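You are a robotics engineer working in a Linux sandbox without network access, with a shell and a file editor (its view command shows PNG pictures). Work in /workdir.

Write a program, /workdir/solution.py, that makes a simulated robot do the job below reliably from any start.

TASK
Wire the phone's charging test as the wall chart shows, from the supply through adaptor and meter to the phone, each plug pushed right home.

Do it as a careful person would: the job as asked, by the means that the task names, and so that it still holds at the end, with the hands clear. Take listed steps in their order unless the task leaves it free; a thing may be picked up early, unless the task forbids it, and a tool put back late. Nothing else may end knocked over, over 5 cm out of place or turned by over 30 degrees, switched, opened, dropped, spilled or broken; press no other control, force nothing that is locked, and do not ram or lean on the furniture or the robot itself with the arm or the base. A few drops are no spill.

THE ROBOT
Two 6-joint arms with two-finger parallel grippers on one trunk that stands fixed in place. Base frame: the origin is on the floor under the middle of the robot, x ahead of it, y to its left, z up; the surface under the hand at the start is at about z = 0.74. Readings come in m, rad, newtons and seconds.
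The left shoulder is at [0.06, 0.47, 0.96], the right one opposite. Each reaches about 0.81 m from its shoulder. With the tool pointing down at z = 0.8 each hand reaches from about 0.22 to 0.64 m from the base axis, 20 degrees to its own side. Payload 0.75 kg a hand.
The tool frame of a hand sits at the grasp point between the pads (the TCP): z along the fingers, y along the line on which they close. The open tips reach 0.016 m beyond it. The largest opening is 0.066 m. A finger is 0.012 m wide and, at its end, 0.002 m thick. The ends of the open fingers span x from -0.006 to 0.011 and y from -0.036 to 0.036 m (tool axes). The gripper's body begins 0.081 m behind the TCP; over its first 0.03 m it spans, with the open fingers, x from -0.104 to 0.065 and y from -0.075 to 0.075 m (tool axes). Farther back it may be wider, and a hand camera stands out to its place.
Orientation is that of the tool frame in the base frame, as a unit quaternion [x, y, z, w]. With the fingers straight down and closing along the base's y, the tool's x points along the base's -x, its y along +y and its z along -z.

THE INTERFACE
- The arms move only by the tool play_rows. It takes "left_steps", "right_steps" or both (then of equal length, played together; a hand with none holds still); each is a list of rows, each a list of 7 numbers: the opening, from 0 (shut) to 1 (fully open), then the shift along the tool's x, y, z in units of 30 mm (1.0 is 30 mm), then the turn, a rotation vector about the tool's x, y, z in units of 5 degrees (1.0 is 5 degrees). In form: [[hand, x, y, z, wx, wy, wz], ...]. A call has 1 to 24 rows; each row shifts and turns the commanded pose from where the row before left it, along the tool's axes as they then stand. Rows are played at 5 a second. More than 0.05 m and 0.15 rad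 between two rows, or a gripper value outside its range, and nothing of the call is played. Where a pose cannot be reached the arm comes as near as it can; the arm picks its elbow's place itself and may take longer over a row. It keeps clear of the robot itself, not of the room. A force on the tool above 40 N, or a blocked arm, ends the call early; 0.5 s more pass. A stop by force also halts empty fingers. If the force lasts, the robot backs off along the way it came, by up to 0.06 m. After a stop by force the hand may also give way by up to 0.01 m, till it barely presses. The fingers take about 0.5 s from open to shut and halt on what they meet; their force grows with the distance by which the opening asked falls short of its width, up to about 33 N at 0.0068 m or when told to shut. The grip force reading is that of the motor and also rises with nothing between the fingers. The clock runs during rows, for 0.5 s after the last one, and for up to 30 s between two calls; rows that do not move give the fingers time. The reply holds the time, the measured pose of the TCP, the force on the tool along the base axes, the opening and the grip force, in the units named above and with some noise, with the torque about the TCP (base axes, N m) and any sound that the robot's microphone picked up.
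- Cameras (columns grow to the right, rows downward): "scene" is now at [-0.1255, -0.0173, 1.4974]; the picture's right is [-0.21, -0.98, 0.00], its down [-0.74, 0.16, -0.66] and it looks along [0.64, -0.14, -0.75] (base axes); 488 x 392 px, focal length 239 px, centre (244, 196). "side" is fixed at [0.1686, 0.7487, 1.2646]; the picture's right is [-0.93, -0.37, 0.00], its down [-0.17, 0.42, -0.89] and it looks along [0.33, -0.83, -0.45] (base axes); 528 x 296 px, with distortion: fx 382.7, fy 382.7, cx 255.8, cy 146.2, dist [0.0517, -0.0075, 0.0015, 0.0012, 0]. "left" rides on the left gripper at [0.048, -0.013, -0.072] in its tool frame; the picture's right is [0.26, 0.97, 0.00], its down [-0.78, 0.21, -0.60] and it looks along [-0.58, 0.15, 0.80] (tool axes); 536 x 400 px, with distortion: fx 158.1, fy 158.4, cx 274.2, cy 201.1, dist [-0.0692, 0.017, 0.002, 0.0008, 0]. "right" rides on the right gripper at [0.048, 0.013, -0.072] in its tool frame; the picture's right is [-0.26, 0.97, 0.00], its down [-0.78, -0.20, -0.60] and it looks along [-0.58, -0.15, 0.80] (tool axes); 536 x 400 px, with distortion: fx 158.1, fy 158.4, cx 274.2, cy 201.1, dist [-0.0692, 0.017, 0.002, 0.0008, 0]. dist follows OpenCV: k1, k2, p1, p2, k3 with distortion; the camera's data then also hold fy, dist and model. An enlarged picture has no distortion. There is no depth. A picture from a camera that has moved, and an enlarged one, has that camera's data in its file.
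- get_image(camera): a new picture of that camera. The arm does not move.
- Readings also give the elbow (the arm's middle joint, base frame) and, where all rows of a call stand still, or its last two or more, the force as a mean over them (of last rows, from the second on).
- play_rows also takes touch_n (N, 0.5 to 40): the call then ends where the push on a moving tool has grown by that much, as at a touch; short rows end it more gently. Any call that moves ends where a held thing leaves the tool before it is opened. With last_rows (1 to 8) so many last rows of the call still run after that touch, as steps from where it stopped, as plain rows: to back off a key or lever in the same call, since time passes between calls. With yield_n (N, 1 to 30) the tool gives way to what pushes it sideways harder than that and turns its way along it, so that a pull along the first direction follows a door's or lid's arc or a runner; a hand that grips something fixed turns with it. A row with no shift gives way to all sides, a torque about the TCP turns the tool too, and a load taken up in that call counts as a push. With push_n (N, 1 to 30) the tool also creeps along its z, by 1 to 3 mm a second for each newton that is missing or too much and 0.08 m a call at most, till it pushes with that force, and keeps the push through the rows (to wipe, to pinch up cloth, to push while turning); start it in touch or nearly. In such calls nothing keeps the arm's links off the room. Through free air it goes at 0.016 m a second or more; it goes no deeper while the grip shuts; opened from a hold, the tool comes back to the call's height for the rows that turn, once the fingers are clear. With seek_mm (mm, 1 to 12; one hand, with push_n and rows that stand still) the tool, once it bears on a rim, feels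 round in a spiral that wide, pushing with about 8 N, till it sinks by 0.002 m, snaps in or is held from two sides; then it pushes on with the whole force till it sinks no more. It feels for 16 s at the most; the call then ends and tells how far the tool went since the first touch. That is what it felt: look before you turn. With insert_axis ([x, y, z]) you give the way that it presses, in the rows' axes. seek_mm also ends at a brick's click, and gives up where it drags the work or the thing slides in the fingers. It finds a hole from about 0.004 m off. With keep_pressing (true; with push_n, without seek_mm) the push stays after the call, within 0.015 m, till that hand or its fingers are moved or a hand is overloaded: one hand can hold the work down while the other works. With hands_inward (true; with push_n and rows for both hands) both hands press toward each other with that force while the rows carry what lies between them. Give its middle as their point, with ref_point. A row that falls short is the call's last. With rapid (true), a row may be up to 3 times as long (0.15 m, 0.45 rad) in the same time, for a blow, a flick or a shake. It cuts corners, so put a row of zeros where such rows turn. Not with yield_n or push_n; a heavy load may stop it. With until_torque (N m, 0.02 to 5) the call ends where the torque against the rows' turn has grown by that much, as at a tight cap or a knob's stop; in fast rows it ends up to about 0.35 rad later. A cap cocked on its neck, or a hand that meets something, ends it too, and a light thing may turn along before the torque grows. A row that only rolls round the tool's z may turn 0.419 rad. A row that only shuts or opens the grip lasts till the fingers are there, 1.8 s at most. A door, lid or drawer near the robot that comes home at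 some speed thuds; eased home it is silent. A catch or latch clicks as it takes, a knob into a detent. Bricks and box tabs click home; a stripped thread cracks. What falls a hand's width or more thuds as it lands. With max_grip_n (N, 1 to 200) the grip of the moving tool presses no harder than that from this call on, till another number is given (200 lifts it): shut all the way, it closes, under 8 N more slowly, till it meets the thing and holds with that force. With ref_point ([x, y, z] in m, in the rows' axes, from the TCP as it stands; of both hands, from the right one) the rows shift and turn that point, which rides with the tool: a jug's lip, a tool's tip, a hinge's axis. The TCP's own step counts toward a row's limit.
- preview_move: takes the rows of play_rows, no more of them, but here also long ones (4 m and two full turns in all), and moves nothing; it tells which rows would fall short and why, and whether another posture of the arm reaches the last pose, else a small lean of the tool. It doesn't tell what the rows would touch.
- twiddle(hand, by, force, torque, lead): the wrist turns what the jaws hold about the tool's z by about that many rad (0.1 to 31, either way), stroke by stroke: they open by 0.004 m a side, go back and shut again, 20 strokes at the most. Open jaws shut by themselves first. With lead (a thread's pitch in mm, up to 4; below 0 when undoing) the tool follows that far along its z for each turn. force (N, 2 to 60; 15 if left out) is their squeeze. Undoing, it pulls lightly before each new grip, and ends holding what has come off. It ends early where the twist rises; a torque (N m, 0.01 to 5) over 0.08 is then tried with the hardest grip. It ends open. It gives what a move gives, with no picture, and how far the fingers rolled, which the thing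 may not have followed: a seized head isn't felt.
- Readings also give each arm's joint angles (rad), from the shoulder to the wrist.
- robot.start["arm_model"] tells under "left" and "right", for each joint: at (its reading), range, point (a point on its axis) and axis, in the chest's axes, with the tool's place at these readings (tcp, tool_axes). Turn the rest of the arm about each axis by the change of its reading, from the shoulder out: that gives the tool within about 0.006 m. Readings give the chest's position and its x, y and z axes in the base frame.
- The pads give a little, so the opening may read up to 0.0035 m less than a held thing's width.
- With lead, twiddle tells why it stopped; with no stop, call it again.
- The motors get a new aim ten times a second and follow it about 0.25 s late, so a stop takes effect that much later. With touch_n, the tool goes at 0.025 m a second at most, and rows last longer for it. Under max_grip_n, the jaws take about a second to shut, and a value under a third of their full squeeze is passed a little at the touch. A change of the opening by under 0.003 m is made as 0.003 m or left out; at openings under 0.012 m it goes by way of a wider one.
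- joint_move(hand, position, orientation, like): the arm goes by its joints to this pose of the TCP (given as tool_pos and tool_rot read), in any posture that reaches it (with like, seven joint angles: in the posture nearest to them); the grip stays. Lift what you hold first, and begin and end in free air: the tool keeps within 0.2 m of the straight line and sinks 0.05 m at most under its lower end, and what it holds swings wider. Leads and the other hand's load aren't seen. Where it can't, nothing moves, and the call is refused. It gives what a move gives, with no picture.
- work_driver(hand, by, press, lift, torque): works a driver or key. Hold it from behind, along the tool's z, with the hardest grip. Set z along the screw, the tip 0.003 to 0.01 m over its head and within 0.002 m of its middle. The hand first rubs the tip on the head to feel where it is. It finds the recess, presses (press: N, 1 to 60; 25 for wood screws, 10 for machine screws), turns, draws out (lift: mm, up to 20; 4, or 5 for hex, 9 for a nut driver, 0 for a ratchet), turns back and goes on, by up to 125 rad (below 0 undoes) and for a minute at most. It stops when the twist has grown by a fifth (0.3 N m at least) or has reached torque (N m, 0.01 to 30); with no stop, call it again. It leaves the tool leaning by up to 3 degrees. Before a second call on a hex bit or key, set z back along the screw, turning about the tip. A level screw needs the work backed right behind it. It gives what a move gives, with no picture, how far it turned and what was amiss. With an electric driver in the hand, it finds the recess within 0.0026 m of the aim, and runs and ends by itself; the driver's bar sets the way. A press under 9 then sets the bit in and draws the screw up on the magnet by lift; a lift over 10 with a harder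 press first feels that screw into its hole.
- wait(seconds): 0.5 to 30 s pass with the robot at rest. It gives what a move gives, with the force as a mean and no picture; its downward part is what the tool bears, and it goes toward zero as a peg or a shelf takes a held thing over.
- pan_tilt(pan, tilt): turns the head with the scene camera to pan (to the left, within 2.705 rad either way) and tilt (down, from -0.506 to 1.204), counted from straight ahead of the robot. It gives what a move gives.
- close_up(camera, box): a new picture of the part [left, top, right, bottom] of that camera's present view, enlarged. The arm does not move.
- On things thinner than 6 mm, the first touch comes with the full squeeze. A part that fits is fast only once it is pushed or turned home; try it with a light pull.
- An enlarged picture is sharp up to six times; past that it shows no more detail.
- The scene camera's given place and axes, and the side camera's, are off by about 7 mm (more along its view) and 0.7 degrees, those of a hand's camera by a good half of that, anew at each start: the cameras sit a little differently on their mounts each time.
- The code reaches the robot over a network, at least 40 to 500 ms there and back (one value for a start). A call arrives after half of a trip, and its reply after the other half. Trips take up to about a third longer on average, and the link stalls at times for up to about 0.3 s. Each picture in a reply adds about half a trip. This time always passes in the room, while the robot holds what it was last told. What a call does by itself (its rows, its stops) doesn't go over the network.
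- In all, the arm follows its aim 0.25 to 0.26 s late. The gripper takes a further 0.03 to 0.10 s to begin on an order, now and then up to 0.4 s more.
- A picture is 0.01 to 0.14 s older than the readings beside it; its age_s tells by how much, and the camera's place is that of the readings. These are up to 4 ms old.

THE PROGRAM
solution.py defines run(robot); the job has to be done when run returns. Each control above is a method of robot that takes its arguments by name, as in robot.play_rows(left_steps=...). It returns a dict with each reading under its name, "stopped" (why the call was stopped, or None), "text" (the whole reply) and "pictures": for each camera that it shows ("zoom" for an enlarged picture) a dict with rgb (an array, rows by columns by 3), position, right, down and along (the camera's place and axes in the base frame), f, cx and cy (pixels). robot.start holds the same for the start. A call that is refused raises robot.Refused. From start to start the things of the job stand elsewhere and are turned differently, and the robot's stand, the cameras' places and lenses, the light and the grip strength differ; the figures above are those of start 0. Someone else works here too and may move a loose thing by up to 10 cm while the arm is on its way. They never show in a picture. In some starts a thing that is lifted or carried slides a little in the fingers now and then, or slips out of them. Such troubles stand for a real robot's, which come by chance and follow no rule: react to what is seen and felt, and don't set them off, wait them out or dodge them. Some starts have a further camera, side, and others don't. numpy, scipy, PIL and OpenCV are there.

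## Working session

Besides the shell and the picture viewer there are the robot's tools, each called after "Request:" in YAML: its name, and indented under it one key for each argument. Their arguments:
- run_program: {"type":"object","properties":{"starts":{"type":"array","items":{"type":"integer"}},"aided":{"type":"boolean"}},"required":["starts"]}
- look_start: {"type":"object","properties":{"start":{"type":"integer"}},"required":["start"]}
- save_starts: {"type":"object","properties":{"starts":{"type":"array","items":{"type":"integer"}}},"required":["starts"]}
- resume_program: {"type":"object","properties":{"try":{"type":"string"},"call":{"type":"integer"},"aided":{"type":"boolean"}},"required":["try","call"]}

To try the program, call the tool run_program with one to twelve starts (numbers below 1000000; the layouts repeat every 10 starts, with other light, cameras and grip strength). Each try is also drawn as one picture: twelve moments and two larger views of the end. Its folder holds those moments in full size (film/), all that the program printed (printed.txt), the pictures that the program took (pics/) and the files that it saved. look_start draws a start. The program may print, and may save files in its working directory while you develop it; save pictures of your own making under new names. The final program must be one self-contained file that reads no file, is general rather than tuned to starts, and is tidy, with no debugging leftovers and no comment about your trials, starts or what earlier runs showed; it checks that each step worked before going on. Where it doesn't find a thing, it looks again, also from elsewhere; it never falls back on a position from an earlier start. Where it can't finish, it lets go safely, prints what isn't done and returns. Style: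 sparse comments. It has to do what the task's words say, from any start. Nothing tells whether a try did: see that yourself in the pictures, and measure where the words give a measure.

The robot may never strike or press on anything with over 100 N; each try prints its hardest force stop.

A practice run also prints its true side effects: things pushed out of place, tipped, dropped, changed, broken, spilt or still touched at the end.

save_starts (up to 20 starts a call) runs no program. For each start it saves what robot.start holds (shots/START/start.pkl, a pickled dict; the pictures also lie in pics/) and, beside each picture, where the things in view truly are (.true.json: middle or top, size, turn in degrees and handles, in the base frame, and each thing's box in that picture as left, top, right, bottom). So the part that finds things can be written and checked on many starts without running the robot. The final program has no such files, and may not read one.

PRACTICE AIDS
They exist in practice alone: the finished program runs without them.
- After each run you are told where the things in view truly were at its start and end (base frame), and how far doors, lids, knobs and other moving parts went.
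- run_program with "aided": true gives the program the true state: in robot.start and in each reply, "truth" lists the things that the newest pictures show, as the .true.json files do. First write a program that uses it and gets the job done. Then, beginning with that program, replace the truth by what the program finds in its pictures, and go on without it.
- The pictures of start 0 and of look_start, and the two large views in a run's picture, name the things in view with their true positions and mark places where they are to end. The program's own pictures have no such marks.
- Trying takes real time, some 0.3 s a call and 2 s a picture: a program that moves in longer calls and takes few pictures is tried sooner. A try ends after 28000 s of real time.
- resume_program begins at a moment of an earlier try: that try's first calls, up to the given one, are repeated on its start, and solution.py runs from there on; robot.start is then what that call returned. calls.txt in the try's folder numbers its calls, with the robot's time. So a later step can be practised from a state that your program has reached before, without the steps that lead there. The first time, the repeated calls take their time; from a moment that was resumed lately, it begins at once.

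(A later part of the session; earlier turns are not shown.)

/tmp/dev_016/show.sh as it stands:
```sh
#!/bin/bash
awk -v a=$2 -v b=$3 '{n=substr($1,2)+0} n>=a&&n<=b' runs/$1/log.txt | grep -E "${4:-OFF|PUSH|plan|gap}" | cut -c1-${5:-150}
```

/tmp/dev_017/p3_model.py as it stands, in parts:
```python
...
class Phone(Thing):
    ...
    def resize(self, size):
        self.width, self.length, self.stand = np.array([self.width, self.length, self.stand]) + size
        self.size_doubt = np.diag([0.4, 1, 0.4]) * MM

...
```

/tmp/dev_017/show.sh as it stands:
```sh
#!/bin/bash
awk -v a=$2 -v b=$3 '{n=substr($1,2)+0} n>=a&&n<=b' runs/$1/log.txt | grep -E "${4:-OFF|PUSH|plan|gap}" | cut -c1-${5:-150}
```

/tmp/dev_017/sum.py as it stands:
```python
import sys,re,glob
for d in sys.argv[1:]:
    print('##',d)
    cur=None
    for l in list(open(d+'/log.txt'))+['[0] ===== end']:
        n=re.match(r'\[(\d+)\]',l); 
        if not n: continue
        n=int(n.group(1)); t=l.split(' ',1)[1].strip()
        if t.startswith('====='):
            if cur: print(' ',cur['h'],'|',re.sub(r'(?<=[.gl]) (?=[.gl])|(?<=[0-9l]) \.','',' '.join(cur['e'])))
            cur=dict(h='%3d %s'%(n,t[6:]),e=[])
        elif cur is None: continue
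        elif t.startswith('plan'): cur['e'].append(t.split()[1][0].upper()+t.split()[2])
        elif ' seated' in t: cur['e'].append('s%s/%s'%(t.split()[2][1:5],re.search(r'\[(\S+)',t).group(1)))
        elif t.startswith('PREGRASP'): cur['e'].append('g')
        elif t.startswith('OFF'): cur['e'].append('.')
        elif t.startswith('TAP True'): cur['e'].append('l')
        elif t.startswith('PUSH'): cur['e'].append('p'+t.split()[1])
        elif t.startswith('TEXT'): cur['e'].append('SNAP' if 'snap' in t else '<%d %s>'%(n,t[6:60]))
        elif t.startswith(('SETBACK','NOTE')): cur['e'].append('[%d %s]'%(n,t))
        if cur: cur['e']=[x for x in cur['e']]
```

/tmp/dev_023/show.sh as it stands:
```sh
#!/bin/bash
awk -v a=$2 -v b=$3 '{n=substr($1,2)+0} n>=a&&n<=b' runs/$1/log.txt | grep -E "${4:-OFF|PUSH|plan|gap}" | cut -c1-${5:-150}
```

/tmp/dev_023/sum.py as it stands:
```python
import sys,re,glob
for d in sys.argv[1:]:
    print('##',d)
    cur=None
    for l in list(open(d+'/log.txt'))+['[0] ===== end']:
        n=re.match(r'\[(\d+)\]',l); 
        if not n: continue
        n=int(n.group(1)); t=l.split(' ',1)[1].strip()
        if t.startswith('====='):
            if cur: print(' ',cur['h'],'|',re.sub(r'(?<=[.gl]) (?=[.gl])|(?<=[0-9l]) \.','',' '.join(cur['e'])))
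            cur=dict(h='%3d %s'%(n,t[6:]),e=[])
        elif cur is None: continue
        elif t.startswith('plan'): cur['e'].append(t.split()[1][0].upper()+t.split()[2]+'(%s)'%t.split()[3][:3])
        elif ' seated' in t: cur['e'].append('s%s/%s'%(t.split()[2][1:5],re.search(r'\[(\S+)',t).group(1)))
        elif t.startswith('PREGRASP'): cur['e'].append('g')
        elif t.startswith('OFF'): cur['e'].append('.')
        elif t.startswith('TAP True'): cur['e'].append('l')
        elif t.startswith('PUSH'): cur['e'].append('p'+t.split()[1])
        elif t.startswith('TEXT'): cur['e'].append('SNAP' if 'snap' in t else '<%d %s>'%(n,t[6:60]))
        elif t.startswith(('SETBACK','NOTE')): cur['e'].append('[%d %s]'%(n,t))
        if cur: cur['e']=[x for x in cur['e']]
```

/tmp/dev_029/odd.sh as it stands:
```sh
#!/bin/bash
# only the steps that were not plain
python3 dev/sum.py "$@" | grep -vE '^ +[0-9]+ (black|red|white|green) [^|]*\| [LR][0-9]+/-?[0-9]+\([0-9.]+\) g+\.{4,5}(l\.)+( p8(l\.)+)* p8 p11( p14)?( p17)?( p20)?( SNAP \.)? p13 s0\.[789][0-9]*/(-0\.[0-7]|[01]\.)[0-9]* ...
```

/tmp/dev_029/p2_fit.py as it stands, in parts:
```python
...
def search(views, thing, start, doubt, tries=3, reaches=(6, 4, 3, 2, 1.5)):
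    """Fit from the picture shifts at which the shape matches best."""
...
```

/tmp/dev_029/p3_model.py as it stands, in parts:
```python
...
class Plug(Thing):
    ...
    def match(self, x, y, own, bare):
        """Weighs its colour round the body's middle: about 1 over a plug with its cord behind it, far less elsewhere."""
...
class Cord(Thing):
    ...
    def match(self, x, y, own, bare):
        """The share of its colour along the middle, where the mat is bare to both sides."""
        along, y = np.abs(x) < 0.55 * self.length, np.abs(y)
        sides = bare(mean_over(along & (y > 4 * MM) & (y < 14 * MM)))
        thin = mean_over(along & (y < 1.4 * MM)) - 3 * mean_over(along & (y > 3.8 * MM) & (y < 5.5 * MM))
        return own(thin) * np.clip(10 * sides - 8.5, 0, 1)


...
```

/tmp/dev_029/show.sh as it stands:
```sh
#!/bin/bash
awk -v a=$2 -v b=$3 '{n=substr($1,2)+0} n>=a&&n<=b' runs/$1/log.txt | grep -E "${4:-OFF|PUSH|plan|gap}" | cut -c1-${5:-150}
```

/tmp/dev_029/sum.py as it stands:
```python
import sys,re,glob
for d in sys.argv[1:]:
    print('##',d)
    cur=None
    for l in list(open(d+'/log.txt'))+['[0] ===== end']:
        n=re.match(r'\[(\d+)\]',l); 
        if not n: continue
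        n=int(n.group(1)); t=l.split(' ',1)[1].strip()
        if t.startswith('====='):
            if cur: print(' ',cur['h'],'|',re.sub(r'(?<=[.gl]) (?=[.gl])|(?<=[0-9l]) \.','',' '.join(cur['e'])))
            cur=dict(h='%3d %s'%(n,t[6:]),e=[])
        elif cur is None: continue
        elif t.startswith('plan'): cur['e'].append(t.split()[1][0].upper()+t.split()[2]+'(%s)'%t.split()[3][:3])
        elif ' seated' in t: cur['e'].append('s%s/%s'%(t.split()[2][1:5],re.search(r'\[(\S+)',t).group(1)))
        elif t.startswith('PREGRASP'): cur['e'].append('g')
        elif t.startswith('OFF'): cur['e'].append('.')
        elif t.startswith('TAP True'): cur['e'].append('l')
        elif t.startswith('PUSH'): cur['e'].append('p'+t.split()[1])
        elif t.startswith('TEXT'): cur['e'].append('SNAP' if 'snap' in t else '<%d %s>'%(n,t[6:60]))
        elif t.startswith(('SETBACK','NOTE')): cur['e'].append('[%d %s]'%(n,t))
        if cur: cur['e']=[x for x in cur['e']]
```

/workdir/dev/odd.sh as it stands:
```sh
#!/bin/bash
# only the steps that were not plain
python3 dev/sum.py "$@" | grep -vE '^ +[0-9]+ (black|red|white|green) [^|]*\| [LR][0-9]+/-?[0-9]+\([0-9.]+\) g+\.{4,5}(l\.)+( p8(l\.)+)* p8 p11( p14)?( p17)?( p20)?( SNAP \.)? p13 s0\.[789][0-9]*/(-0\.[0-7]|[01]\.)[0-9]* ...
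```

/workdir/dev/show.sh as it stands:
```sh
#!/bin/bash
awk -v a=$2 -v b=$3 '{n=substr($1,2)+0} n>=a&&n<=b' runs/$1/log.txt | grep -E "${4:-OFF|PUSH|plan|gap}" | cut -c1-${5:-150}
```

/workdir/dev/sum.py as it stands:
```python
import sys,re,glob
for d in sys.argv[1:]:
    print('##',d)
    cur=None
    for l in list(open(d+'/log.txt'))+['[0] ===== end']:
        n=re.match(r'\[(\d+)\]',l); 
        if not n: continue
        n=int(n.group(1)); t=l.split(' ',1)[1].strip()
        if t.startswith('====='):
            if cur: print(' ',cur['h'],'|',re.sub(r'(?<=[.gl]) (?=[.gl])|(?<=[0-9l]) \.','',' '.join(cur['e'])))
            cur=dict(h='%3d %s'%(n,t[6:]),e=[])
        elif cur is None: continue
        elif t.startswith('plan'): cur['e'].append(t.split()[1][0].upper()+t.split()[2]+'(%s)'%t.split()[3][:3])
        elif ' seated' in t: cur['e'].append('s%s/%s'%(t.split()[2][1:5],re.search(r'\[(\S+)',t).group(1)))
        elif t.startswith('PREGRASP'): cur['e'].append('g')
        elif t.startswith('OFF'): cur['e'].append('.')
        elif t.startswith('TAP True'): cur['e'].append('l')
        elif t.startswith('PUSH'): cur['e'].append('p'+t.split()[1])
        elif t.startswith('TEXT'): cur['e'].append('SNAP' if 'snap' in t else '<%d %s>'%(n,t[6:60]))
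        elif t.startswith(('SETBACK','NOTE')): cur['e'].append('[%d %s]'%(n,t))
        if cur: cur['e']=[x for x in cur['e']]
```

Request:
run_program:
  starts: [33,43,53,63,73,45,46,47,48,49,50,51]

```text
start 33: the program ran to its end; ended at 829 s after 454 calls; force stops 0; side effects: none; picture: runs/031_start33/film.png
truly, at the start (base frame, m): black lead middle [0.251, 0.127, 0.743]; black test plug middle [0.329, 0.22, 0.745], turned -59.0 degrees; black test plug middle [0.37, 0.152, 0.745], turned -59.0 degrees; red lead middle [0.341, 0.048, 0.744]; red test plug middle [0.443, 0.117, 0.745], turned -75.0 degrees; red test plug middle [0.463, 0.039, 0.745], turned -75.0 degrees; white lead middle [0.27, -0.028, 0.743]; white wide plug middle [0.388, -0.023, 0.745], turned -107.0 degrees; white narrow plug middle [0.364, -0.099, 0.744], turned -108.0 degrees; green lead middle [0.365, -0.314, 0.742]; green wide plug middle [0.473, -0.266, 0.744], turned -86.0 degrees; green narrow plug middle [0.479, -0.346, 0.744], turned -86.0 degrees; purple lens cloth middle [0.543, 0.49, 0.754], its own corners [[0.569, 0.524, 0.741], [0.53, 0.604, 0.741], [0.405, 0.5, 0.757], [0.522, 0.439, 0.741]], 44% lying open
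truly, at the end (base frame, m): black lead middle [0.411, 0.213, 0.761]; black test plug middle [0.519, 0.293, 0.782], turned -90.0 degrees; black test plug middle [0.519, 0.13, 0.782], turned -90.0 degrees; red lead middle [0.411, 0.157, 0.761]; red test plug middle [0.519, 0.243, 0.782], turned -90.0 degrees; red test plug middle [0.519, 0.083, 0.782], turned -90.0 degrees; white lead middle [0.409, -0.031, 0.761]; white wide plug middle [0.518, 0.028, 0.782], turned -90.0 degrees; white narrow plug middle [0.517, -0.087, 0.782], turned -90.0 degrees; green lead middle [0.411, -0.212, 0.761]; green wide plug middle [0.518, -0.147, 0.782], turned -90.0 degrees; green narrow plug middle [0.517, -0.282, 0.782], turned -90.0 degrees
white wide plug into adaptor OUT: the red cord is in the way
white wide plug into adaptor OUT: the red cord is in the way
All eight plugs are home.

start 43: the program ran to its end; ended at 766 s after 418 calls; force stops 0; side effects: none; picture: runs/031_start43/film.png
truly, at the start (base frame, m): black lead middle [0.251, 0.127, 0.743]; black test plug middle [0.329, 0.22, 0.745], turned -59.0 degrees; black test plug middle [0.37, 0.151, 0.745], turned -59.0 degrees; red lead middle [0.341, 0.048, 0.744]; red test plug middle [0.443, 0.116, 0.745], turned -75.0 degrees; red test plug middle [0.463, 0.039, 0.745], turned -75.0 degrees; white lead middle [0.27, -0.028, 0.743]; white wide plug middle [0.388, -0.023, 0.745], turned -107.0 degrees; white narrow plug middle [0.364, -0.099, 0.744], turned -108.0 degrees; green lead middle [0.365, -0.315, 0.742]; green wide plug middle [0.473, -0.266, 0.744], turned -86.0 degrees; green narrow plug middle [0.478, -0.346, 0.744], turned -86.0 degrees
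truly, at the end (base frame, m): black lead middle [0.411, 0.213, 0.761]; black test plug middle [0.519, 0.292, 0.782], turned -90.0 degrees; black test plug middle [0.519, 0.13, 0.782], turned -90.0 degrees; red lead middle [0.411, 0.158, 0.761]; red test plug middle [0.519, 0.242, 0.782], turned -90.0 degrees; red test plug middle [0.519, 0.082, 0.782], turned -90.0 degrees; white lead middle [0.409, -0.032, 0.762]; white wide plug middle [0.518, 0.028, 0.782], turned -90.0 degrees; white narrow plug middle [0.517, -0.088, 0.782], turned -90.0 degrees; green lead middle [0.411, -0.213, 0.761]; green wide plug middle [0.518, -0.148, 0.782], turned -90.0 degrees; green narrow plug middle [0.517, -0.282, 0.782], turned -90.0 degrees
white wide plug into adaptor OUT: the red cord is in the way
All eight plugs are home.

start 53: the program ran to its end; ended at 905 s after 417 calls; force stops 0; side effects: none; picture: runs/031_start53/film.png
truly, at the start (base frame, m): black lead middle [0.251, 0.127, 0.743]; black test plug middle [0.329, 0.22, 0.745], turned -59.0 degrees; black test plug middle [0.37, 0.151, 0.745], turned -59.0 degrees; red lead middle [0.341, 0.048, 0.744]; red test plug middle [0.443, 0.116, 0.745], turned -75.0 degrees; red test plug middle [0.463, 0.039, 0.745], turned -75.0 degrees; white lead middle [0.27, -0.028, 0.743]; white wide plug middle [0.388, -0.023, 0.745], turned -107.0 degrees; white narrow plug middle [0.364, -0.099, 0.744], turned -108.0 degrees; green lead middle [0.365, -0.315, 0.742]; green wide plug middle [0.473, -0.266, 0.744], turned -86.0 degrees; green narrow plug middle [0.478, -0.346, 0.744], turned -86.0 degrees
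truly, at the end (base frame, m): black lead middle [0.411, 0.213, 0.761]; black test plug middle [0.519, 0.292, 0.782], turned -90.0 degrees; black test plug middle [0.519, 0.13, 0.782], turned -90.0 degrees; red lead middle [0.411, 0.157, 0.761]; red test plug middle [0.519, 0.242, 0.782], turned -90.0 degrees; red test plug middle [0.519, 0.082, 0.782], turned -90.0 degrees; white lead middle [0.409, -0.03, 0.761]; white wide plug middle [0.517, 0.027, 0.782], turned -90.0 degrees; white narrow plug middle [0.517, -0.088, 0.782], turned -90.0 degrees; green lead middle [0.411, -0.213, 0.761]; green wide plug middle [0.518, -0.148, 0.782], turned -90.0 degrees; green narrow plug middle [0.517, -0.282, 0.782], turned -90.0 degrees
white wide plug into adaptor OUT: the red cord is in the way
All eight plugs are home.

start 63: the program ran to its end; ended at 832 s after 414 calls; force stops 0; side effects: none; picture: runs/031_start63/film.png
truly, at the start (base frame, m): black lead middle [0.251, 0.127, 0.743]; black test plug middle [0.329, 0.22, 0.745], turned -59.0 degrees; black test plug middle [0.37, 0.151, 0.745], turned -59.0 degrees; red lead middle [0.341, 0.048, 0.744]; red test plug middle [0.443, 0.116, 0.745], turned -75.0 degrees; red test plug middle [0.463, 0.039, 0.745], turned -75.0 degrees; white lead middle [0.27, -0.028, 0.743]; white wide plug middle [0.388, -0.023, 0.745], turned -107.0 degrees; white narrow plug middle [0.364, -0.099, 0.744], turned -108.0 degrees; green lead middle [0.365, -0.315, 0.742]; green wide plug middle [0.473, -0.266, 0.744], turned -86.0 degrees; green narrow plug middle [0.478, -0.346, 0.744], turned -86.0 degrees; purple lens cloth middle [0.543, 0.49, 0.754], its own corners [[0.569, 0.524, 0.741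], [0.53, 0.604, 0.741], [0.405, 0.5, 0.757], [0.523, 0.439, 0.741]], 44% lying open
truly, at the end (base frame, m): black lead middle [0.411, 0.213, 0.761]; black test plug middle [0.519, 0.293, 0.782], turned -90.0 degrees; black test plug middle [0.519, 0.13, 0.782], turned -90.0 degrees; red lead middle [0.411, 0.155, 0.761]; red test plug middle [0.519, 0.242, 0.782], turned -90.0 degrees; red test plug middle [0.519, 0.082, 0.782], turned -90.0 degrees; white lead middle [0.409, -0.031, 0.761]; white wide plug middle [0.517, 0.028, 0.782], turned -90.0 degrees; white narrow plug middle [0.517, -0.088, 0.782], turned -90.0 degrees; green lead middle [0.411, -0.213, 0.761]; green wide plug middle [0.518, -0.148, 0.782], turned -90.0 degrees; green narrow plug middle [0.517, -0.283, 0.782], turned -90.0 degrees
white wide plug into adaptor OUT: the red cord is in the way
All eight plugs are home.

start 73: the program ran to its end; ended at 902 s after 437 calls; force stops 0; side effects: none; picture: runs/031_start73/film.png
truly, at the start (base frame, m): black lead middle [0.251, 0.127, 0.743]; black test plug middle [0.329, 0.22, 0.745], turned -59.0 degrees; black test plug middle [0.37, 0.152, 0.745], turned -59.0 degrees; red lead middle [0.341, 0.048, 0.744]; red test plug middle [0.443, 0.117, 0.745], turned -75.0 degrees; red test plug middle [0.463, 0.039, 0.745], turned -75.0 degrees; white lead middle [0.27, -0.028, 0.743]; white wide plug middle [0.388, -0.023, 0.745], turned -107.0 degrees; white narrow plug middle [0.364, -0.099, 0.744], turned -108.0 degrees; green lead middle [0.365, -0.314, 0.742]; green wide plug middle [0.473, -0.266, 0.744], turned -86.0 degrees; green narrow plug middle [0.479, -0.346, 0.744], turned -86.0 degrees
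truly, at the end (base frame, m): black lead middle [0.411, 0.212, 0.761]; black test plug middle [0.519, 0.293, 0.782], turned -90.0 degrees; black test plug middle [0.519, 0.13, 0.782], turned -90.0 degrees; red lead middle [0.411, 0.158, 0.761]; red test plug middle [0.519, 0.243, 0.782], turned -90.0 degrees; red test plug middle [0.519, 0.083, 0.782], turned -90.0 degrees; white lead middle [0.41, -0.031, 0.762]; white wide plug middle [0.517, 0.028, 0.782], turned -90.0 degrees; white narrow plug middle [0.517, -0.087, 0.782], turned -90.0 degrees; green lead middle [0.411, -0.212, 0.761]; green wide plug middle [0.518, -0.147, 0.782], turned -90.0 degrees; green narrow plug middle [0.517, -0.282, 0.782], turned -90.0 degrees
red test plug into supply +: the plug has shifted too far in the fingers
white wide plug into adaptor OUT: the red cord is in the way
All eight plugs are home.

start 45: the program ran to its end; ended at 595 s after 367 calls; force stops 0; side effects: none; picture: runs/031_start45/film.png
truly, at the start (base frame, m): black lead middle [0.254, 0.143, 0.743]; black test plug middle [0.375, 0.16, 0.745], turned -101.0 degrees; black test plug middle [0.359, 0.081, 0.745], turned -101.0 degrees; red lead middle [0.343, 0.041, 0.744]; red test plug middle [0.459, 0.067, 0.745], turned -94.0 degrees; red test plug middle [0.453, -0.013, 0.745], turned -94.0 degrees; white lead middle [0.338, -0.167, 0.743]; white wide plug middle [0.414, -0.074, 0.744], turned -60.0 degrees; white narrow plug middle [0.451, -0.145, 0.744], turned -60.0 degrees; green lead middle [0.386, -0.232, 0.743]; green wide plug middle [0.505, -0.232, 0.744], turned -110.0 degrees; green narrow plug middle [0.478, -0.307, 0.744], turned -110.0 degrees
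truly, at the end (base frame, m): black lead middle [0.411, 0.213, 0.761]; black test plug middle [0.519, 0.293, 0.782], turned -90.0 degrees; black test plug middle [0.519, 0.13, 0.782], turned -90.0 degrees; red lead middle [0.411, 0.167, 0.763]; red test plug middle [0.519, 0.243, 0.782], turned -90.0 degrees; red test plug middle [0.519, 0.083, 0.782], turned -90.0 degrees; white lead middle [0.414, -0.05, 0.76]; white wide plug middle [0.517, 0.028, 0.782], turned -90.0 degrees; white narrow plug middle [0.517, -0.087, 0.782], turned -90.0 degrees; green lead middle [0.422, -0.182, 0.763]; green wide plug middle [0.518, -0.147, 0.782], turned -90.0 degrees; green narrow plug middle [0.517, -0.282, 0.782], turned -90.0 degrees
All eight plugs are home.

start 46: the program ran to its end; ended at 686 s after 352 calls; force stops 0; side effects: none; picture: runs/031_start46/film.png
truly, at the start (base frame, m): black lead middle [0.281, 0.224, 0.743]; black test plug middle [0.354, 0.321, 0.745], turned -56.0 degrees; black test plug middle [0.399, 0.254, 0.745], turned -56.0 degrees; red lead middle [0.292, 0.092, 0.743]; red test plug middle [0.363, 0.191, 0.745], turned -54.0 degrees; red test plug middle [0.41, 0.126, 0.745], turned -58.0 degrees; white lead middle [0.296, -0.016, 0.742]; white wide plug middle [0.377, 0.062, 0.744], turned -63.0 degrees; white narrow plug middle [0.415, 0.005, 0.744], turned -67.0 degrees; green lead middle [0.255, -0.158, 0.742]; green wide plug middle [0.371, -0.182, 0.744], turned -122.0 degrees; green narrow plug middle [0.329, -0.25, 0.744], turned -122.0 degrees; purple lens cloth middle [0.493, 0.54, 0.754], its own corners [[0.519, 0.574, 0.741], [0.48, 0.654, 0.741], [0.355, 0.55, 0.757], [0.473, 0.489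, 0.741]], 44% lying open; pink polishing cloth middle [0.29, 0.606, 0.758], its own corners [[0.293, 0.525, 0.741], [0.229, 0.619, 0.741], [0.258, 0.717, 0.752], [0.335, 0.553, 0.741]], 38% lying open
truly, at the end (base frame, m): black lead middle [0.361, 0.263, 0.761]; black test plug middle [0.469, 0.342, 0.782], turned -90.0 degrees; black test plug middle [0.469, 0.18, 0.782], turned -90.0 degrees; red lead middle [0.361, 0.214, 0.762]; red test plug middle [0.469, 0.293, 0.782], turned -90.0 degrees; red test plug middle [0.469, 0.132, 0.782], turned -90.0 degrees; white lead middle [0.36, 0.024, 0.761]; white wide plug middle [0.468, 0.078, 0.782], turned -90.0 degrees; white narrow plug middle [0.467, -0.037, 0.782], turned -90.0 degrees; green lead middle [0.361, -0.163, 0.761]; green wide plug middle [0.467, -0.098, 0.782], turned -90.0 degrees; green narrow plug middle [0.467, -0.232, 0.782], turned -90.0 degrees
All eight plugs are home.

start 47: the program ran to its end; ended at 652 s after 355 calls; force stops 0; side effects: none; picture: runs/031_start47/film.png
truly, at the start (base frame, m): black lead middle [0.257, 0.297, 0.743]; black test plug middle [0.358, 0.365, 0.745], turned -75.0 degrees; black test plug middle [0.378, 0.288, 0.745], turned -75.0 degrees; red lead middle [0.361, 0.116, 0.743]; red test plug middle [0.467, 0.176, 0.745], turned -79.0 degrees; red test plug middle [0.482, 0.098, 0.745], turned -79.0 degrees; white lead middle [0.281, 0.061, 0.743]; white wide plug middle [0.392, 0.103, 0.745], turned -89.0 degrees; white narrow plug middle [0.393, 0.023, 0.744], turned -89.0 degrees; green lead middle [0.353, -0.055, 0.742]; green wide plug middle [0.472, -0.061, 0.744], turned -113.0 degrees; green narrow plug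 middle [0.44, -0.134, 0.744], turned -113.0 degrees; purple lens cloth middle [0.543, 0.59, 0.754], its own corners [[0.569, 0.624, 0.741], [0.53, 0.704, 0.741], [0.405, 0.6, 0.757], [0.523, 0.539, 0.741]], 44% lying open; pink polishing cloth middle [0.34, 0.656, 0.758], its own corners [[0.343, 0.575, 0.741], [0.279, 0.669, 0.741], [0.308, 0.767, 0.752], [0.385, 0.603, 0.741]], 38% lying open
truly, at the end (base frame, m): black lead middle [0.411, 0.313, 0.761]; black test plug middle [0.519, 0.392, 0.782], turned -90.0 degrees; black test plug middle [0.519, 0.23, 0.782], turned -90.0 degrees; red lead middle [0.41, 0.263, 0.762]; red test plug middle [0.519, 0.342, 0.782], turned -90.0 degrees; red test plug middle [0.519, 0.183, 0.782], turned -90.0 degrees; white lead middle [0.41, 0.073, 0.761]; white wide plug middle [0.518, 0.128, 0.782], turned -90.0 degrees; white narrow plug middle [0.517, 0.013, 0.782], turned -90.0 degrees; green lead middle [0.411, -0.112, 0.761]; green wide plug middle [0.518, -0.048, 0.782], turned -90.0 degrees; green narrow plug middle [0.517, -0.182, 0.782], turned -90.0 degrees
All eight plugs are home.

start 48: the program ran to its end; ended at 570 s after 333 calls; force stops 0; side effects: none; picture: runs/031_start48/film.png
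truly, at the start (base frame, m): black lead middle [0.255, 0.072, 0.743]; black test plug middle [0.37, 0.114, 0.745], turned -89.0 degrees; black test plug middle [0.371, 0.034, 0.745], turned -89.0 degrees; red lead middle [0.3, -0.109, 0.743]; red test plug middle [0.389, -0.027, 0.745], turned -64.0 degrees; red test plug middle [0.423, -0.102, 0.746], turned -75.0 degrees; white lead middle [0.29, -0.137, 0.743]; white wide plug middle [0.407, -0.165, 0.744], turned -124.0 degrees; white narrow plug middle [0.36, -0.23, 0.744], turned -123.0 degrees; green lead middle [0.39, -0.458, 0.742]; green wide plug middle [0.474, -0.375, 0.744], turned -65.0 degrees; green narrow plug middle [0.507, -0.448, 0.744], turned -65.0 degrees
truly, at the end (base frame, m): black lead middle [0.411, 0.113, 0.761]; black test plug middle [0.519, 0.193, 0.782], turned -90.0 degrees; black test plug middle [0.519, 0.03, 0.782], turned -90.0 degrees; red lead middle [0.413, 0.051, 0.761]; red test plug middle [0.519, 0.143, 0.782], turned -90.0 degrees; red test plug middle [0.519, -0.017, 0.782], turned -90.0 degrees; white lead middle [0.425, -0.091, 0.763]; white wide plug middle [0.518, -0.072, 0.782], turned -90.0 degrees; white narrow plug middle [0.517, -0.187, 0.782], turned -90.0 degrees; green lead middle [0.411, -0.312, 0.761]; green wide plug middle [0.518, -0.247, 0.782], turned -90.0 degrees; green narrow plug middle [0.517, -0.382, 0.782], turned -90.0 degrees
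All eight plugs are home.

start 49: the program ran to its end; ended at 580 s after 361 calls; force stops 0; side effects: none; picture: runs/031_start49/film.png
truly, at the start (base frame, m): black lead middle [0.293, 0.303, 0.743]; black test plug middle [0.387, 0.381, 0.745], turned -70.0 degrees; black test plug middle [0.415, 0.305, 0.745], turned -70.0 degrees; red lead middle [0.335, 0.111, 0.743]; red test plug middle [0.43, 0.188, 0.745], turned -70.0 degrees; red test plug middle [0.457, 0.112, 0.745], turned -70.0 degrees; white lead middle [0.265, -0.002, 0.742]; white wide plug middle [0.375, 0.041, 0.744], turned -89.0 degrees; white narrow plug middle [0.376, -0.039, 0.744], turned -89.0 degrees; green lead middle [0.341, -0.038, 0.743]; green wide plug middle [0.46, -0.034, 0.744], turned -107.0 degrees; green narrow plug middle [0.435, -0.11, 0.744], turned -107.0 degrees; purple lens cloth middle [0.543, 0.59, 0.754], its own corners [[0.569, 0.624, 0.741], [0.53, 0.704, 0.741], [0.405, 0.6, 0.757], [0.523, 0.539, 0.741]], 44% lying open; pink polishing cloth middle [0.34, 0.656, 0.758], its own corners [[0.343, 0.575, 0.741], [0.279, 0.669, 0.741], [0.308, 0.767, 0.752], [0.385, 0.603, 0.741]], 38% lying open
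truly, at the end (base frame, m): black lead middle [0.411, 0.313, 0.761]; black test plug middle [0.519, 0.392, 0.782], turned -90.0 degrees; black test plug middle [0.519, 0.23, 0.782], turned -90.0 degrees; red lead middle [0.411, 0.264, 0.762]; red test plug middle [0.519, 0.342, 0.782], turned -90.0 degrees; red test plug middle [0.519, 0.183, 0.782], turned -90.0 degrees; white lead middle [0.414, 0.047, 0.762]; white wide plug middle [0.517, 0.128, 0.782], turned -90.0 degrees; white narrow plug middle [0.517, 0.013, 0.782], turned -90.0 degrees; green lead middle [0.419, -0.085, 0.764]; green wide plug middle [0.518, -0.048, 0.782], turned -90.0 degrees; green narrow plug middle [0.517, -0.183, 0.782], turned -90.0 degrees
white wide plug into adaptor OUT: the left arm is stopped: stopped in row 17 (left hand): the held thing left the tool; the commanded pose is now the measured one
All eight plugs are home.

start 50: the program ran to its end; ended at 653 s after 418 calls; force stops 0; side effects: none; picture: runs/031_start50/film.png
truly, at the start (base frame, m): black lead middle [0.261, 0.118, 0.744]; black test plug middle [0.349, 0.214, 0.745], turned -56.0 degrees; black test plug middle [0.375, 0.131, 0.745], turned -60.0 degrees; red lead middle [0.298, 0.027, 0.744]; red test plug middle [0.423, 0.025, 0.745], turned -107.0 degrees; red test plug middle [0.391, -0.05, 0.745], turned -112.0 degrees; white lead middle [0.33, -0.081, 0.742]; white wide plug middle [0.448, -0.077, 0.744], turned -108.0 degrees; white narrow plug middle [0.423, -0.153, 0.744], turned -108.0 degrees; green lead middle [0.263, -0.268, 0.742]; green wide plug middle [0.367, -0.212, 0.744], turned -82.0 degrees; green narrow plug middle [0.378, -0.292, 0.744],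 turned -82.0 degrees; purple lens cloth middle [0.493, 0.44, 0.754], its own corners [[0.519, 0.474, 0.741], [0.48, 0.554, 0.741], [0.355, 0.45, 0.757], [0.472, 0.389, 0.741]], 44% lying open
truly, at the end (base frame, m): black lead middle [0.361, 0.163, 0.763]; black test plug middle [0.469, 0.243, 0.782], turned -90.0 degrees; black test plug middle [0.469, 0.08, 0.782], turned -90.0 degrees; red lead middle [0.361, 0.115, 0.762]; red test plug middle [0.469, 0.193, 0.782], turned -90.0 degrees; red test plug middle [0.469, 0.033, 0.782], turned -90.0 degrees; white lead middle [0.387, -0.074, 0.76]; white wide plug middle [0.458, -0.004, 0.749], turned -158.0 degrees; white narrow plug middle [0.467, -0.137, 0.782], turned -90.0 degrees; green lead middle [0.361, -0.262, 0.761]; green wide plug middle [0.468, -0.197, 0.782], turned -90.0 degrees; green narrow plug middle [0.467, -0.332, 0.782], turned -90.0 degrees
white wide plug into adaptor OUT: there is no way to take the plug
white wide plug into adaptor OUT: there is no way to take the plug
white wide plug into adaptor OUT: there is no way to take the plug
white wide plug into adaptor OUT: there is no way to take the plug
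white wide plug into adaptor OUT: there is no way to take the plug
white wide plug into adaptor OUT: there is no way to take the plug
white wide plug into adaptor OUT: there is no way to take the plug
white wide plug into adaptor OUT: there is no way to take the plug
white wide plug into adaptor OUT: there is no way to take the plug
white wide plug into adaptor OUT: there is no way to take the plug
white wide plug into adaptor OUT: there is no way to take the plug
white wide plug into adaptor OUT: there is no way to take the plug
white wide plug into adaptor OUT: there is no way to take the plug
white wide plug into adaptor OUT: there is no way to take the plug
white wide plug into adaptor OUT: there is no way to take the plug
white wide plug into adaptor OUT: there is no way to take the plug
white wide plug into adaptor OUT: there is no way to take the plug
Not done: white wide plug into adaptor OUT

start 51: the program ran to its end; ended at 734 s after 441 calls; force stops 0; side effects: none; picture: runs/031_start51/film.png
truly, at the start (base frame, m): black lead middle [0.273, 0.124, 0.743]; black test plug middle [0.392, 0.148, 0.745], turned -98.0 degrees; black test plug middle [0.381, 0.069, 0.745], turned -98.0 degrees; red lead middle [0.361, -0.029, 0.743]; red test plug middle [0.464, 0.036, 0.745], turned -76.0 degrees; red test plug middle [0.483, -0.041, 0.745], turned -76.0 degrees; white lead middle [0.325, -0.245, 0.742]; white wide plug middle [0.424, -0.179, 0.744], turned -76.0 degrees; white narrow plug middle [0.443, -0.257, 0.744], turned -76.0 degrees; green lead middle [0.322, -0.383, 0.742]; green wide plug middle [0.43, -0.335, 0.744], turned -85.0 degrees; green narrow plug middle [0.436, -0.414, 0.744], turned -85.0 degrees
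truly, at the end (base frame, m): black lead middle [0.418, 0.123, 0.771]; black test plug middle [0.519, 0.192, 0.782], turned -90.0 degrees; black test plug middle [0.519, 0.03, 0.782], turned -90.0 degrees; red lead middle [0.41, 0.066, 0.762]; red test plug middle [0.519, 0.142, 0.782], turned -90.0 degrees; red test plug middle [0.519, -0.017, 0.782], turned -90.0 degrees; white lead middle [0.41, -0.128, 0.761]; white wide plug middle [0.518, -0.073, 0.782], turned -90.0 degrees; white narrow plug middle [0.517, -0.188, 0.782], turned -90.0 degrees; green lead middle [0.411, -0.312, 0.761]; green wide plug middle [0.518, -0.247, 0.782], turned -90.0 degrees; green narrow plug middle [0.517, -0.382, 0.782], turned -90.0 degrees
red test plug into supply +: the plug does not lie well in the fingers
red test plug into supply +: the plug does not lie well in the fingers
All eight plugs are home.
```

```bash
cd /workdir; dev/odd.sh runs/031* | cut -c1-260 | awk '!/no way to take/ || !s++'; ls runs/031_start50/t*.jpg | head -12
```

```text
## runs/031_start33
  172 white wide adaptor OUT | L40/15(2.1) g [185 SETBACK the red cord is in the way] s0.37/-6.2
  186 white wide adaptor OUT | Lshift-white-cord(1.3) g Lshift-white-cord(1.5) g Lshift-white-cord(1.8) g Lshift-red-cord(2.4) g L35/15(4.1) gg [244 SETBACK the red cord is in the way] s0.39/-6.2
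  245 white wide adaptor OUT | Lshift-red-cord(3.4) g Lshift-white-cord(2.0) g s0.38/-6.2
  321 white narrow meter IN | R40/0(0.6) gg....l. p8 p11l. p8 p11 p14 SNAP . p13 s0.83/-0.115
## runs/031_start43
  178 white wide adaptor OUT | L40/15(2.1) g [191 SETBACK the red cord is in the way] s0.41/-5.8
  192 white wide adaptor OUT | Lshift-white-cord(1.4) g Lshift-white-cord(1.5) g Lshift-white-cord(1.8) gg Lshift-white-cord(2.0) g s0.40/-6.1
## runs/031_start45
  178 white wide adaptor OUT | Rshift-white-wide(0.4) g s0.38/-5.7
## runs/031_start46
## runs/031_start47
## runs/031_start48
## runs/031_start49
  176 white wide adaptor OUT | L40/0(0.3) g <191 heard: thud stopped in row 17 (left hand): the held th> [194 SETBACK the left arm is stopped: stopped in row 17 (left hand): the held thingleft the tool; the commanded pose is now the measured one] s0.39/-5.9
## runs/031_start50
  176 white wide adaptor OUT | [178 SETBACK there is no way to take the plug] s0.51/-2.90
  322 check | s0.86/0.418 s0.93/-0.274 s0.88/0.611 s0.92/-0.294 s0.82/-0.021 s0.88/0.067 s0.82/0.402
  329 white wide adaptor OUT | Rshift-white-cord(0.3) gg s0.48/-5.3
  411 check | s0.87/0.433 s0.93/-0.075 s0.87/0.204 s0.94/-0.098 s0.82/-0.078 s0.87/0.022 s0.81/0.507
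## runs/031_start51
   94 red test supply + | L40/0(1.6) g.. [125 SETBACK the plug does not lie well in the fingers] s0.44/-9.8
  126 red test supply + | L35/0(0.2) g. [155 SETBACK the plug does not lie well in the fingers] s0.44/-9.8
  156 red test supply + | L45/0(0.2) g....l. p8 p11 p14 p17 p20 s0.91/-4.6
  197 red test supply + | L40/0(0.0) g. p8 p11 p14 p17 p13 s0.86/0.82
  388 green narrow phone IN | R45/0(0.3) gg....l. p8l.l.l.l. p8 SNAP . p13 s0.82/1.57
## runs/031_start53
  178 white wide adaptor OUT | L40/15(2.0) g [191 SETBACK the red cord is in the way] s0.48/-5.8
  192 white wide adaptor OUT | Lshift-white-cord(1.3) g Lshift-white-cord(1.5) gg Lshift-white-cord(1.7) g s0.48/-5.7
  240 white wide adaptor OUT | L45/-15(1.2) g....l. p8 p11l.l. p8 p11 p14 p17 SNAP . p13 s0.95/-0.209
## runs/031_start63
  138 red test adaptor + | L40/0(0.4) g....l. p8 p11 p14 SNAP . p13 s0.91/-0.90
  176 white wide adaptor OUT | L40/0(2.1) g [189 SETBACK the red cord is in the way] s0.41/-6.2
  190 white wide adaptor OUT | Lshift-white-cord(1.3) g Lshift-white-cord(1.4) gg Lshift-white-cord(1.7) g Lshift-white-cord(1.9) g s0.41/-6.1
## runs/031_start73
   98 red test supply + | L40/0(0.3) gg. [125 SETBACK the plug has shifted too far in the fingers] s0.44/-10.0
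  208 white wide adaptor OUT | L40/15(2) g [221 SETBACK the red cord is in the way] s0.43/-5.9
  222 white wide adaptor OUT | Lshift-white-cord(1.3) g Lshift-white-cord(1.5) g Lshift-white-cord(1.7) g s0.45/-5.9
runs/031_start50/t0018.jpg
runs/031_start50/t0058.jpg
runs/031_start50/t0096.jpg
runs/031_start50/t0138.jpg
runs/031_start50/t0178.jpg
runs/031_start50/t0181.jpg
runs/031_start50/t0184.jpg
runs/031_start50/t0187.jpg
runs/031_start50/t0190.jpg
runs/031_start50/t0193.jpg
runs/031_start50/t0196.jpg
runs/031_start50/t0199.jpg
```

```bash
cd /workdir; dev/show.sh 031_start50 176 184 '.' 200; dev/show.sh 031_start50 329 362 '.' 200 | head -40; python3 - <<'E'
import cv2,numpy as np,glob
f=sorted(glob.glob('runs/031_start50/t*.jpg'))
pick=[f[0],f[2],f[3],f[4]]+[x for x in f if int(x[-8:-4])>=329][:2]
ims=[cv2.resize(cv2.imread(x),None,fx=1.35,fy=1.35) for x in pick]
h=min(i.shape[0] for i in ims); w=min(i.shape[1] for i in ims); ims=[i[:h,:w] for i in ims]
cv2.imwrite('/tmp/m.png',np.vstack([np.hstack(ims[i:i+2]) for i in (0,2,4)]))
E
```

```text
[176] #97 seated (0.95 99) 0.999 [-0.069 0.277 0.033] (0.693 266)
[176] ===== white wide adaptor OUT
[178] #98 spot (0.66 134) (1.14 0.687) 0.871 [0.434 -0.167 0.741] -52.5
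[178] #99 spot (0.841 67) (1.14 0.687) 0.841 [0.472 -0.002 0.748] 85.5
[178] beside black 13.7
[178] SETBACK there is no way to take the plug
[179] #100 seated (0.514 134) 0.131 [-2.90 -0.91 0.03] (0.743 224)
[179] ===== white wide adaptor OUT
[181] #101 spot (0.64 134) (1.14 0.688) 0.872 [0.435 -0.168 0.741] -52.2
[181] #102 spot (0.858 67) (1.14 0.688) 0.858 [0.472 -0.002 0.748] 85.2
[181] beside black 13.9
[181] SETBACK there is no way to take the plug
[182] #103 seated (0.519 134) 0.136 [-2.74 -0.90 -0.03] (0.743 224)
[182] ===== white wide adaptor OUT
[184] #104 spot (0.63 134) (1.14 0.687) 0.874 [0.434 -0.167 0.741] -51.8
[184] #105 spot (0.838 67) (1.14 0.687) 0.838 [0.472 -0.001 0.748] 85.6
[184] beside black 13.8
[184] SETBACK there is no way to take the plug
[329] #199 seated (0.822 130) 0.986 [0.402 -0.107 0.133] (0.54 207)
[329] ===== white wide adaptor OUT
[331] #200 spot (0.519 112) (0.629) 0.519 [0.470 0.007 0.744] -6.26
[335] #201 spot (0.451 128) (0.877 0.872 0.846 0.76) 0.451 [0.302 0.422 0.746] -18.5
[335] #202 spot (0.423 128) (0.877 0.872 0.846 0.76) 0.423 [0.519 -0.442 0.746] 146
[335] #203 spot (0.404 88) (0.877 0.872 0.846 0.76) 0.404 [0.392 0.481 0.742] 29.2
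[335] #204 spot (0.467 104) (0.877 0.872 0.846 0.76) 0.467 [0.321 0.445 0.744] -153
[338] plan right shift-white-cord 0.313 [0.94 -0.00 -0.34] 0 [1.06 0.72 1.59 -0.19 0.50 0.32] [0.89 0.70 1.63 -0.07 0.46 0.04] [0.331 -0.037 0.742] -132 [0.395 -0.088 0.742] -132
[342] #205 sight (0.997 80) [-3.5 -11.2 1.6] [-2.1 0.1 9.6] [0.85]
[345] #206 sight (0.991 80) [-2.86 1.56 -0.37] [-2.06 -0.07 -0.62] [0.87]
[345] PREGRASP [-0.9 3.2 15.2] [-0.057 0.318 0.460]
[347] #207 sight (0.993 80) [0.54 0.37 -1.47] [-2.06 -0.03 -0.30] [0.90]
[347] PREGRASP [2.2 -0.4 15.3] [-0.037 0.040 0.199]
[347] clear black 0
[347] clear green 0
[347] clear red 0
[348] settle 1.34 [-3.1 -5.3 4.7]
[349] settle 3.54 [0.7 0.2 13.0]
[351] gap 2 [0.400 0.800 -0.600]
[354] settle -1.82 [1.8 1.0 4.0]
[355] settle 0.108 [-5.9 -6.5 4.4]
[356] settle 0.584 [-5.9 -6.4 3.9]
[362] #208 seated (0.485 134) 0.233 [-5.3 -0.9 -0.0] (0.737 224)
[362] ===== white wide adaptor OUT
```

View /tmp/m.png

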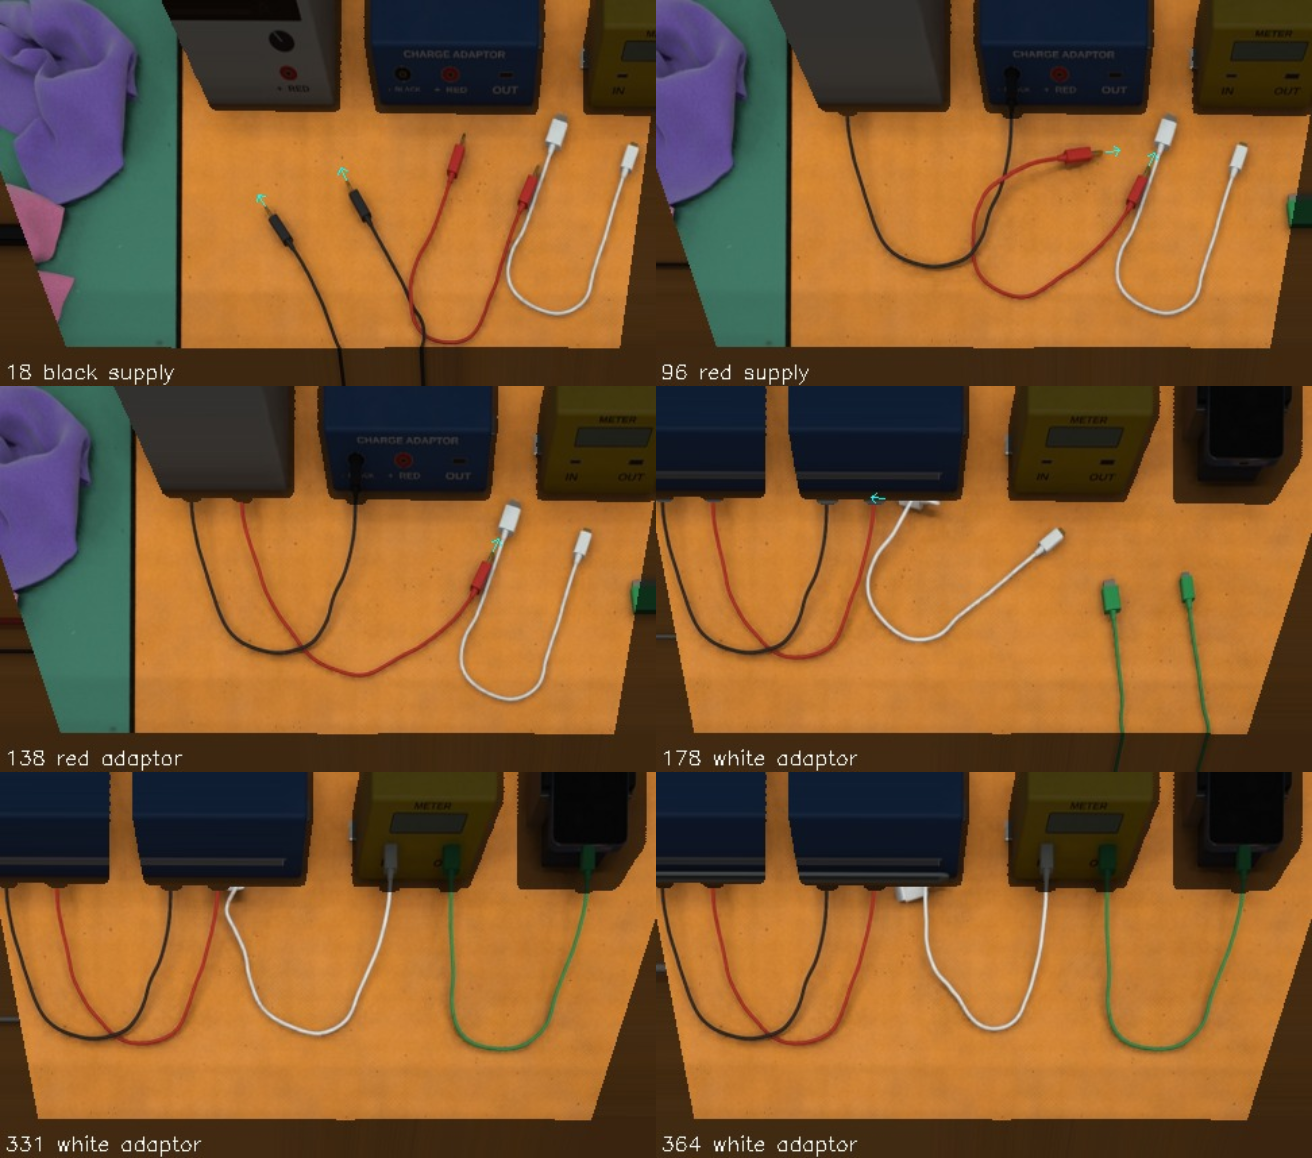

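```bash
cd /workdir; dev/show.sh 031_start50 137 160 'sight|held|gap|clear|plan|beside|device' 130; python3 - <<'E'
import cv2,numpy as np,glob,re
L=[l for l in open('runs/031_start50/log.txt') if re.match(r'\[(\d+)\] #',l) and 140<=int(l[1:l.index(']')])<=160 and re.search('sight|held',l)]
ks=[int(l.split()[1][1:]) for l in L]
f=[glob.glob('runs/031_start50/s%03d_*.jpg'%k)[0] for k in ks][:6]
ims=[cv2.resize(cv2.imread(x),(440,330)) for x in f]
cv2.imwrite('/tmp/m.png',np.vstack([np.hstack(ims[i:i+3]) for i in (0,3)]))
E
```

```text
[138] beside white 86.6
[138] plan left 40/0 1.66 [1.13 0.90 1.31 -0.86 0.58 1.24] [0.99 0.88 1.23 -0.85 0.83 1.41]
[142] #77 sight (0.885 129) [2.7 4.4 -2.7] [0.64 -3.05 0.56] []
[145] #78 sight (0.898 121) [-1.07 -2.93 -0.01] [2.13 0.02 0.85] []
[147] #79 sight (0.912 128) [0.40 -1.02 0.88] [-0.96 0.02 -0.24] []
[147] clear black 0
[150] gap 9.9 [3.1 -5.6 0.3]
[152] #80 held (0.859 110) [-0.063 0.104 0.520] [-1.00 1.92 0.06]
[154] #81 held (0.883 111) [0.345 -0.099 -0.008] [-0.038 -0.143 -0.251]
[154] #82 device (0.676 194) [-0.91 1.79 3.20] [0.43 -1.92 1.88] (0.0969 27)
[157] #83 held (0.846 111) [-0.077 0.115 0.203] [0.012 -0.344 0.302]
[157] #84 device (0.511 54) [-1.4 -7.3 0.7] [-0.545 0.494 0.265] (0.859 6)
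[159] #85 held (0.783 111) [0.061 -0.045 0.106] [-0.038 -0.065 -0.110]
[159] #86 device (0.626 59) [-0.84 1.54 -0.81] [0.145 0.072 -0.148] (0.846 14)
```

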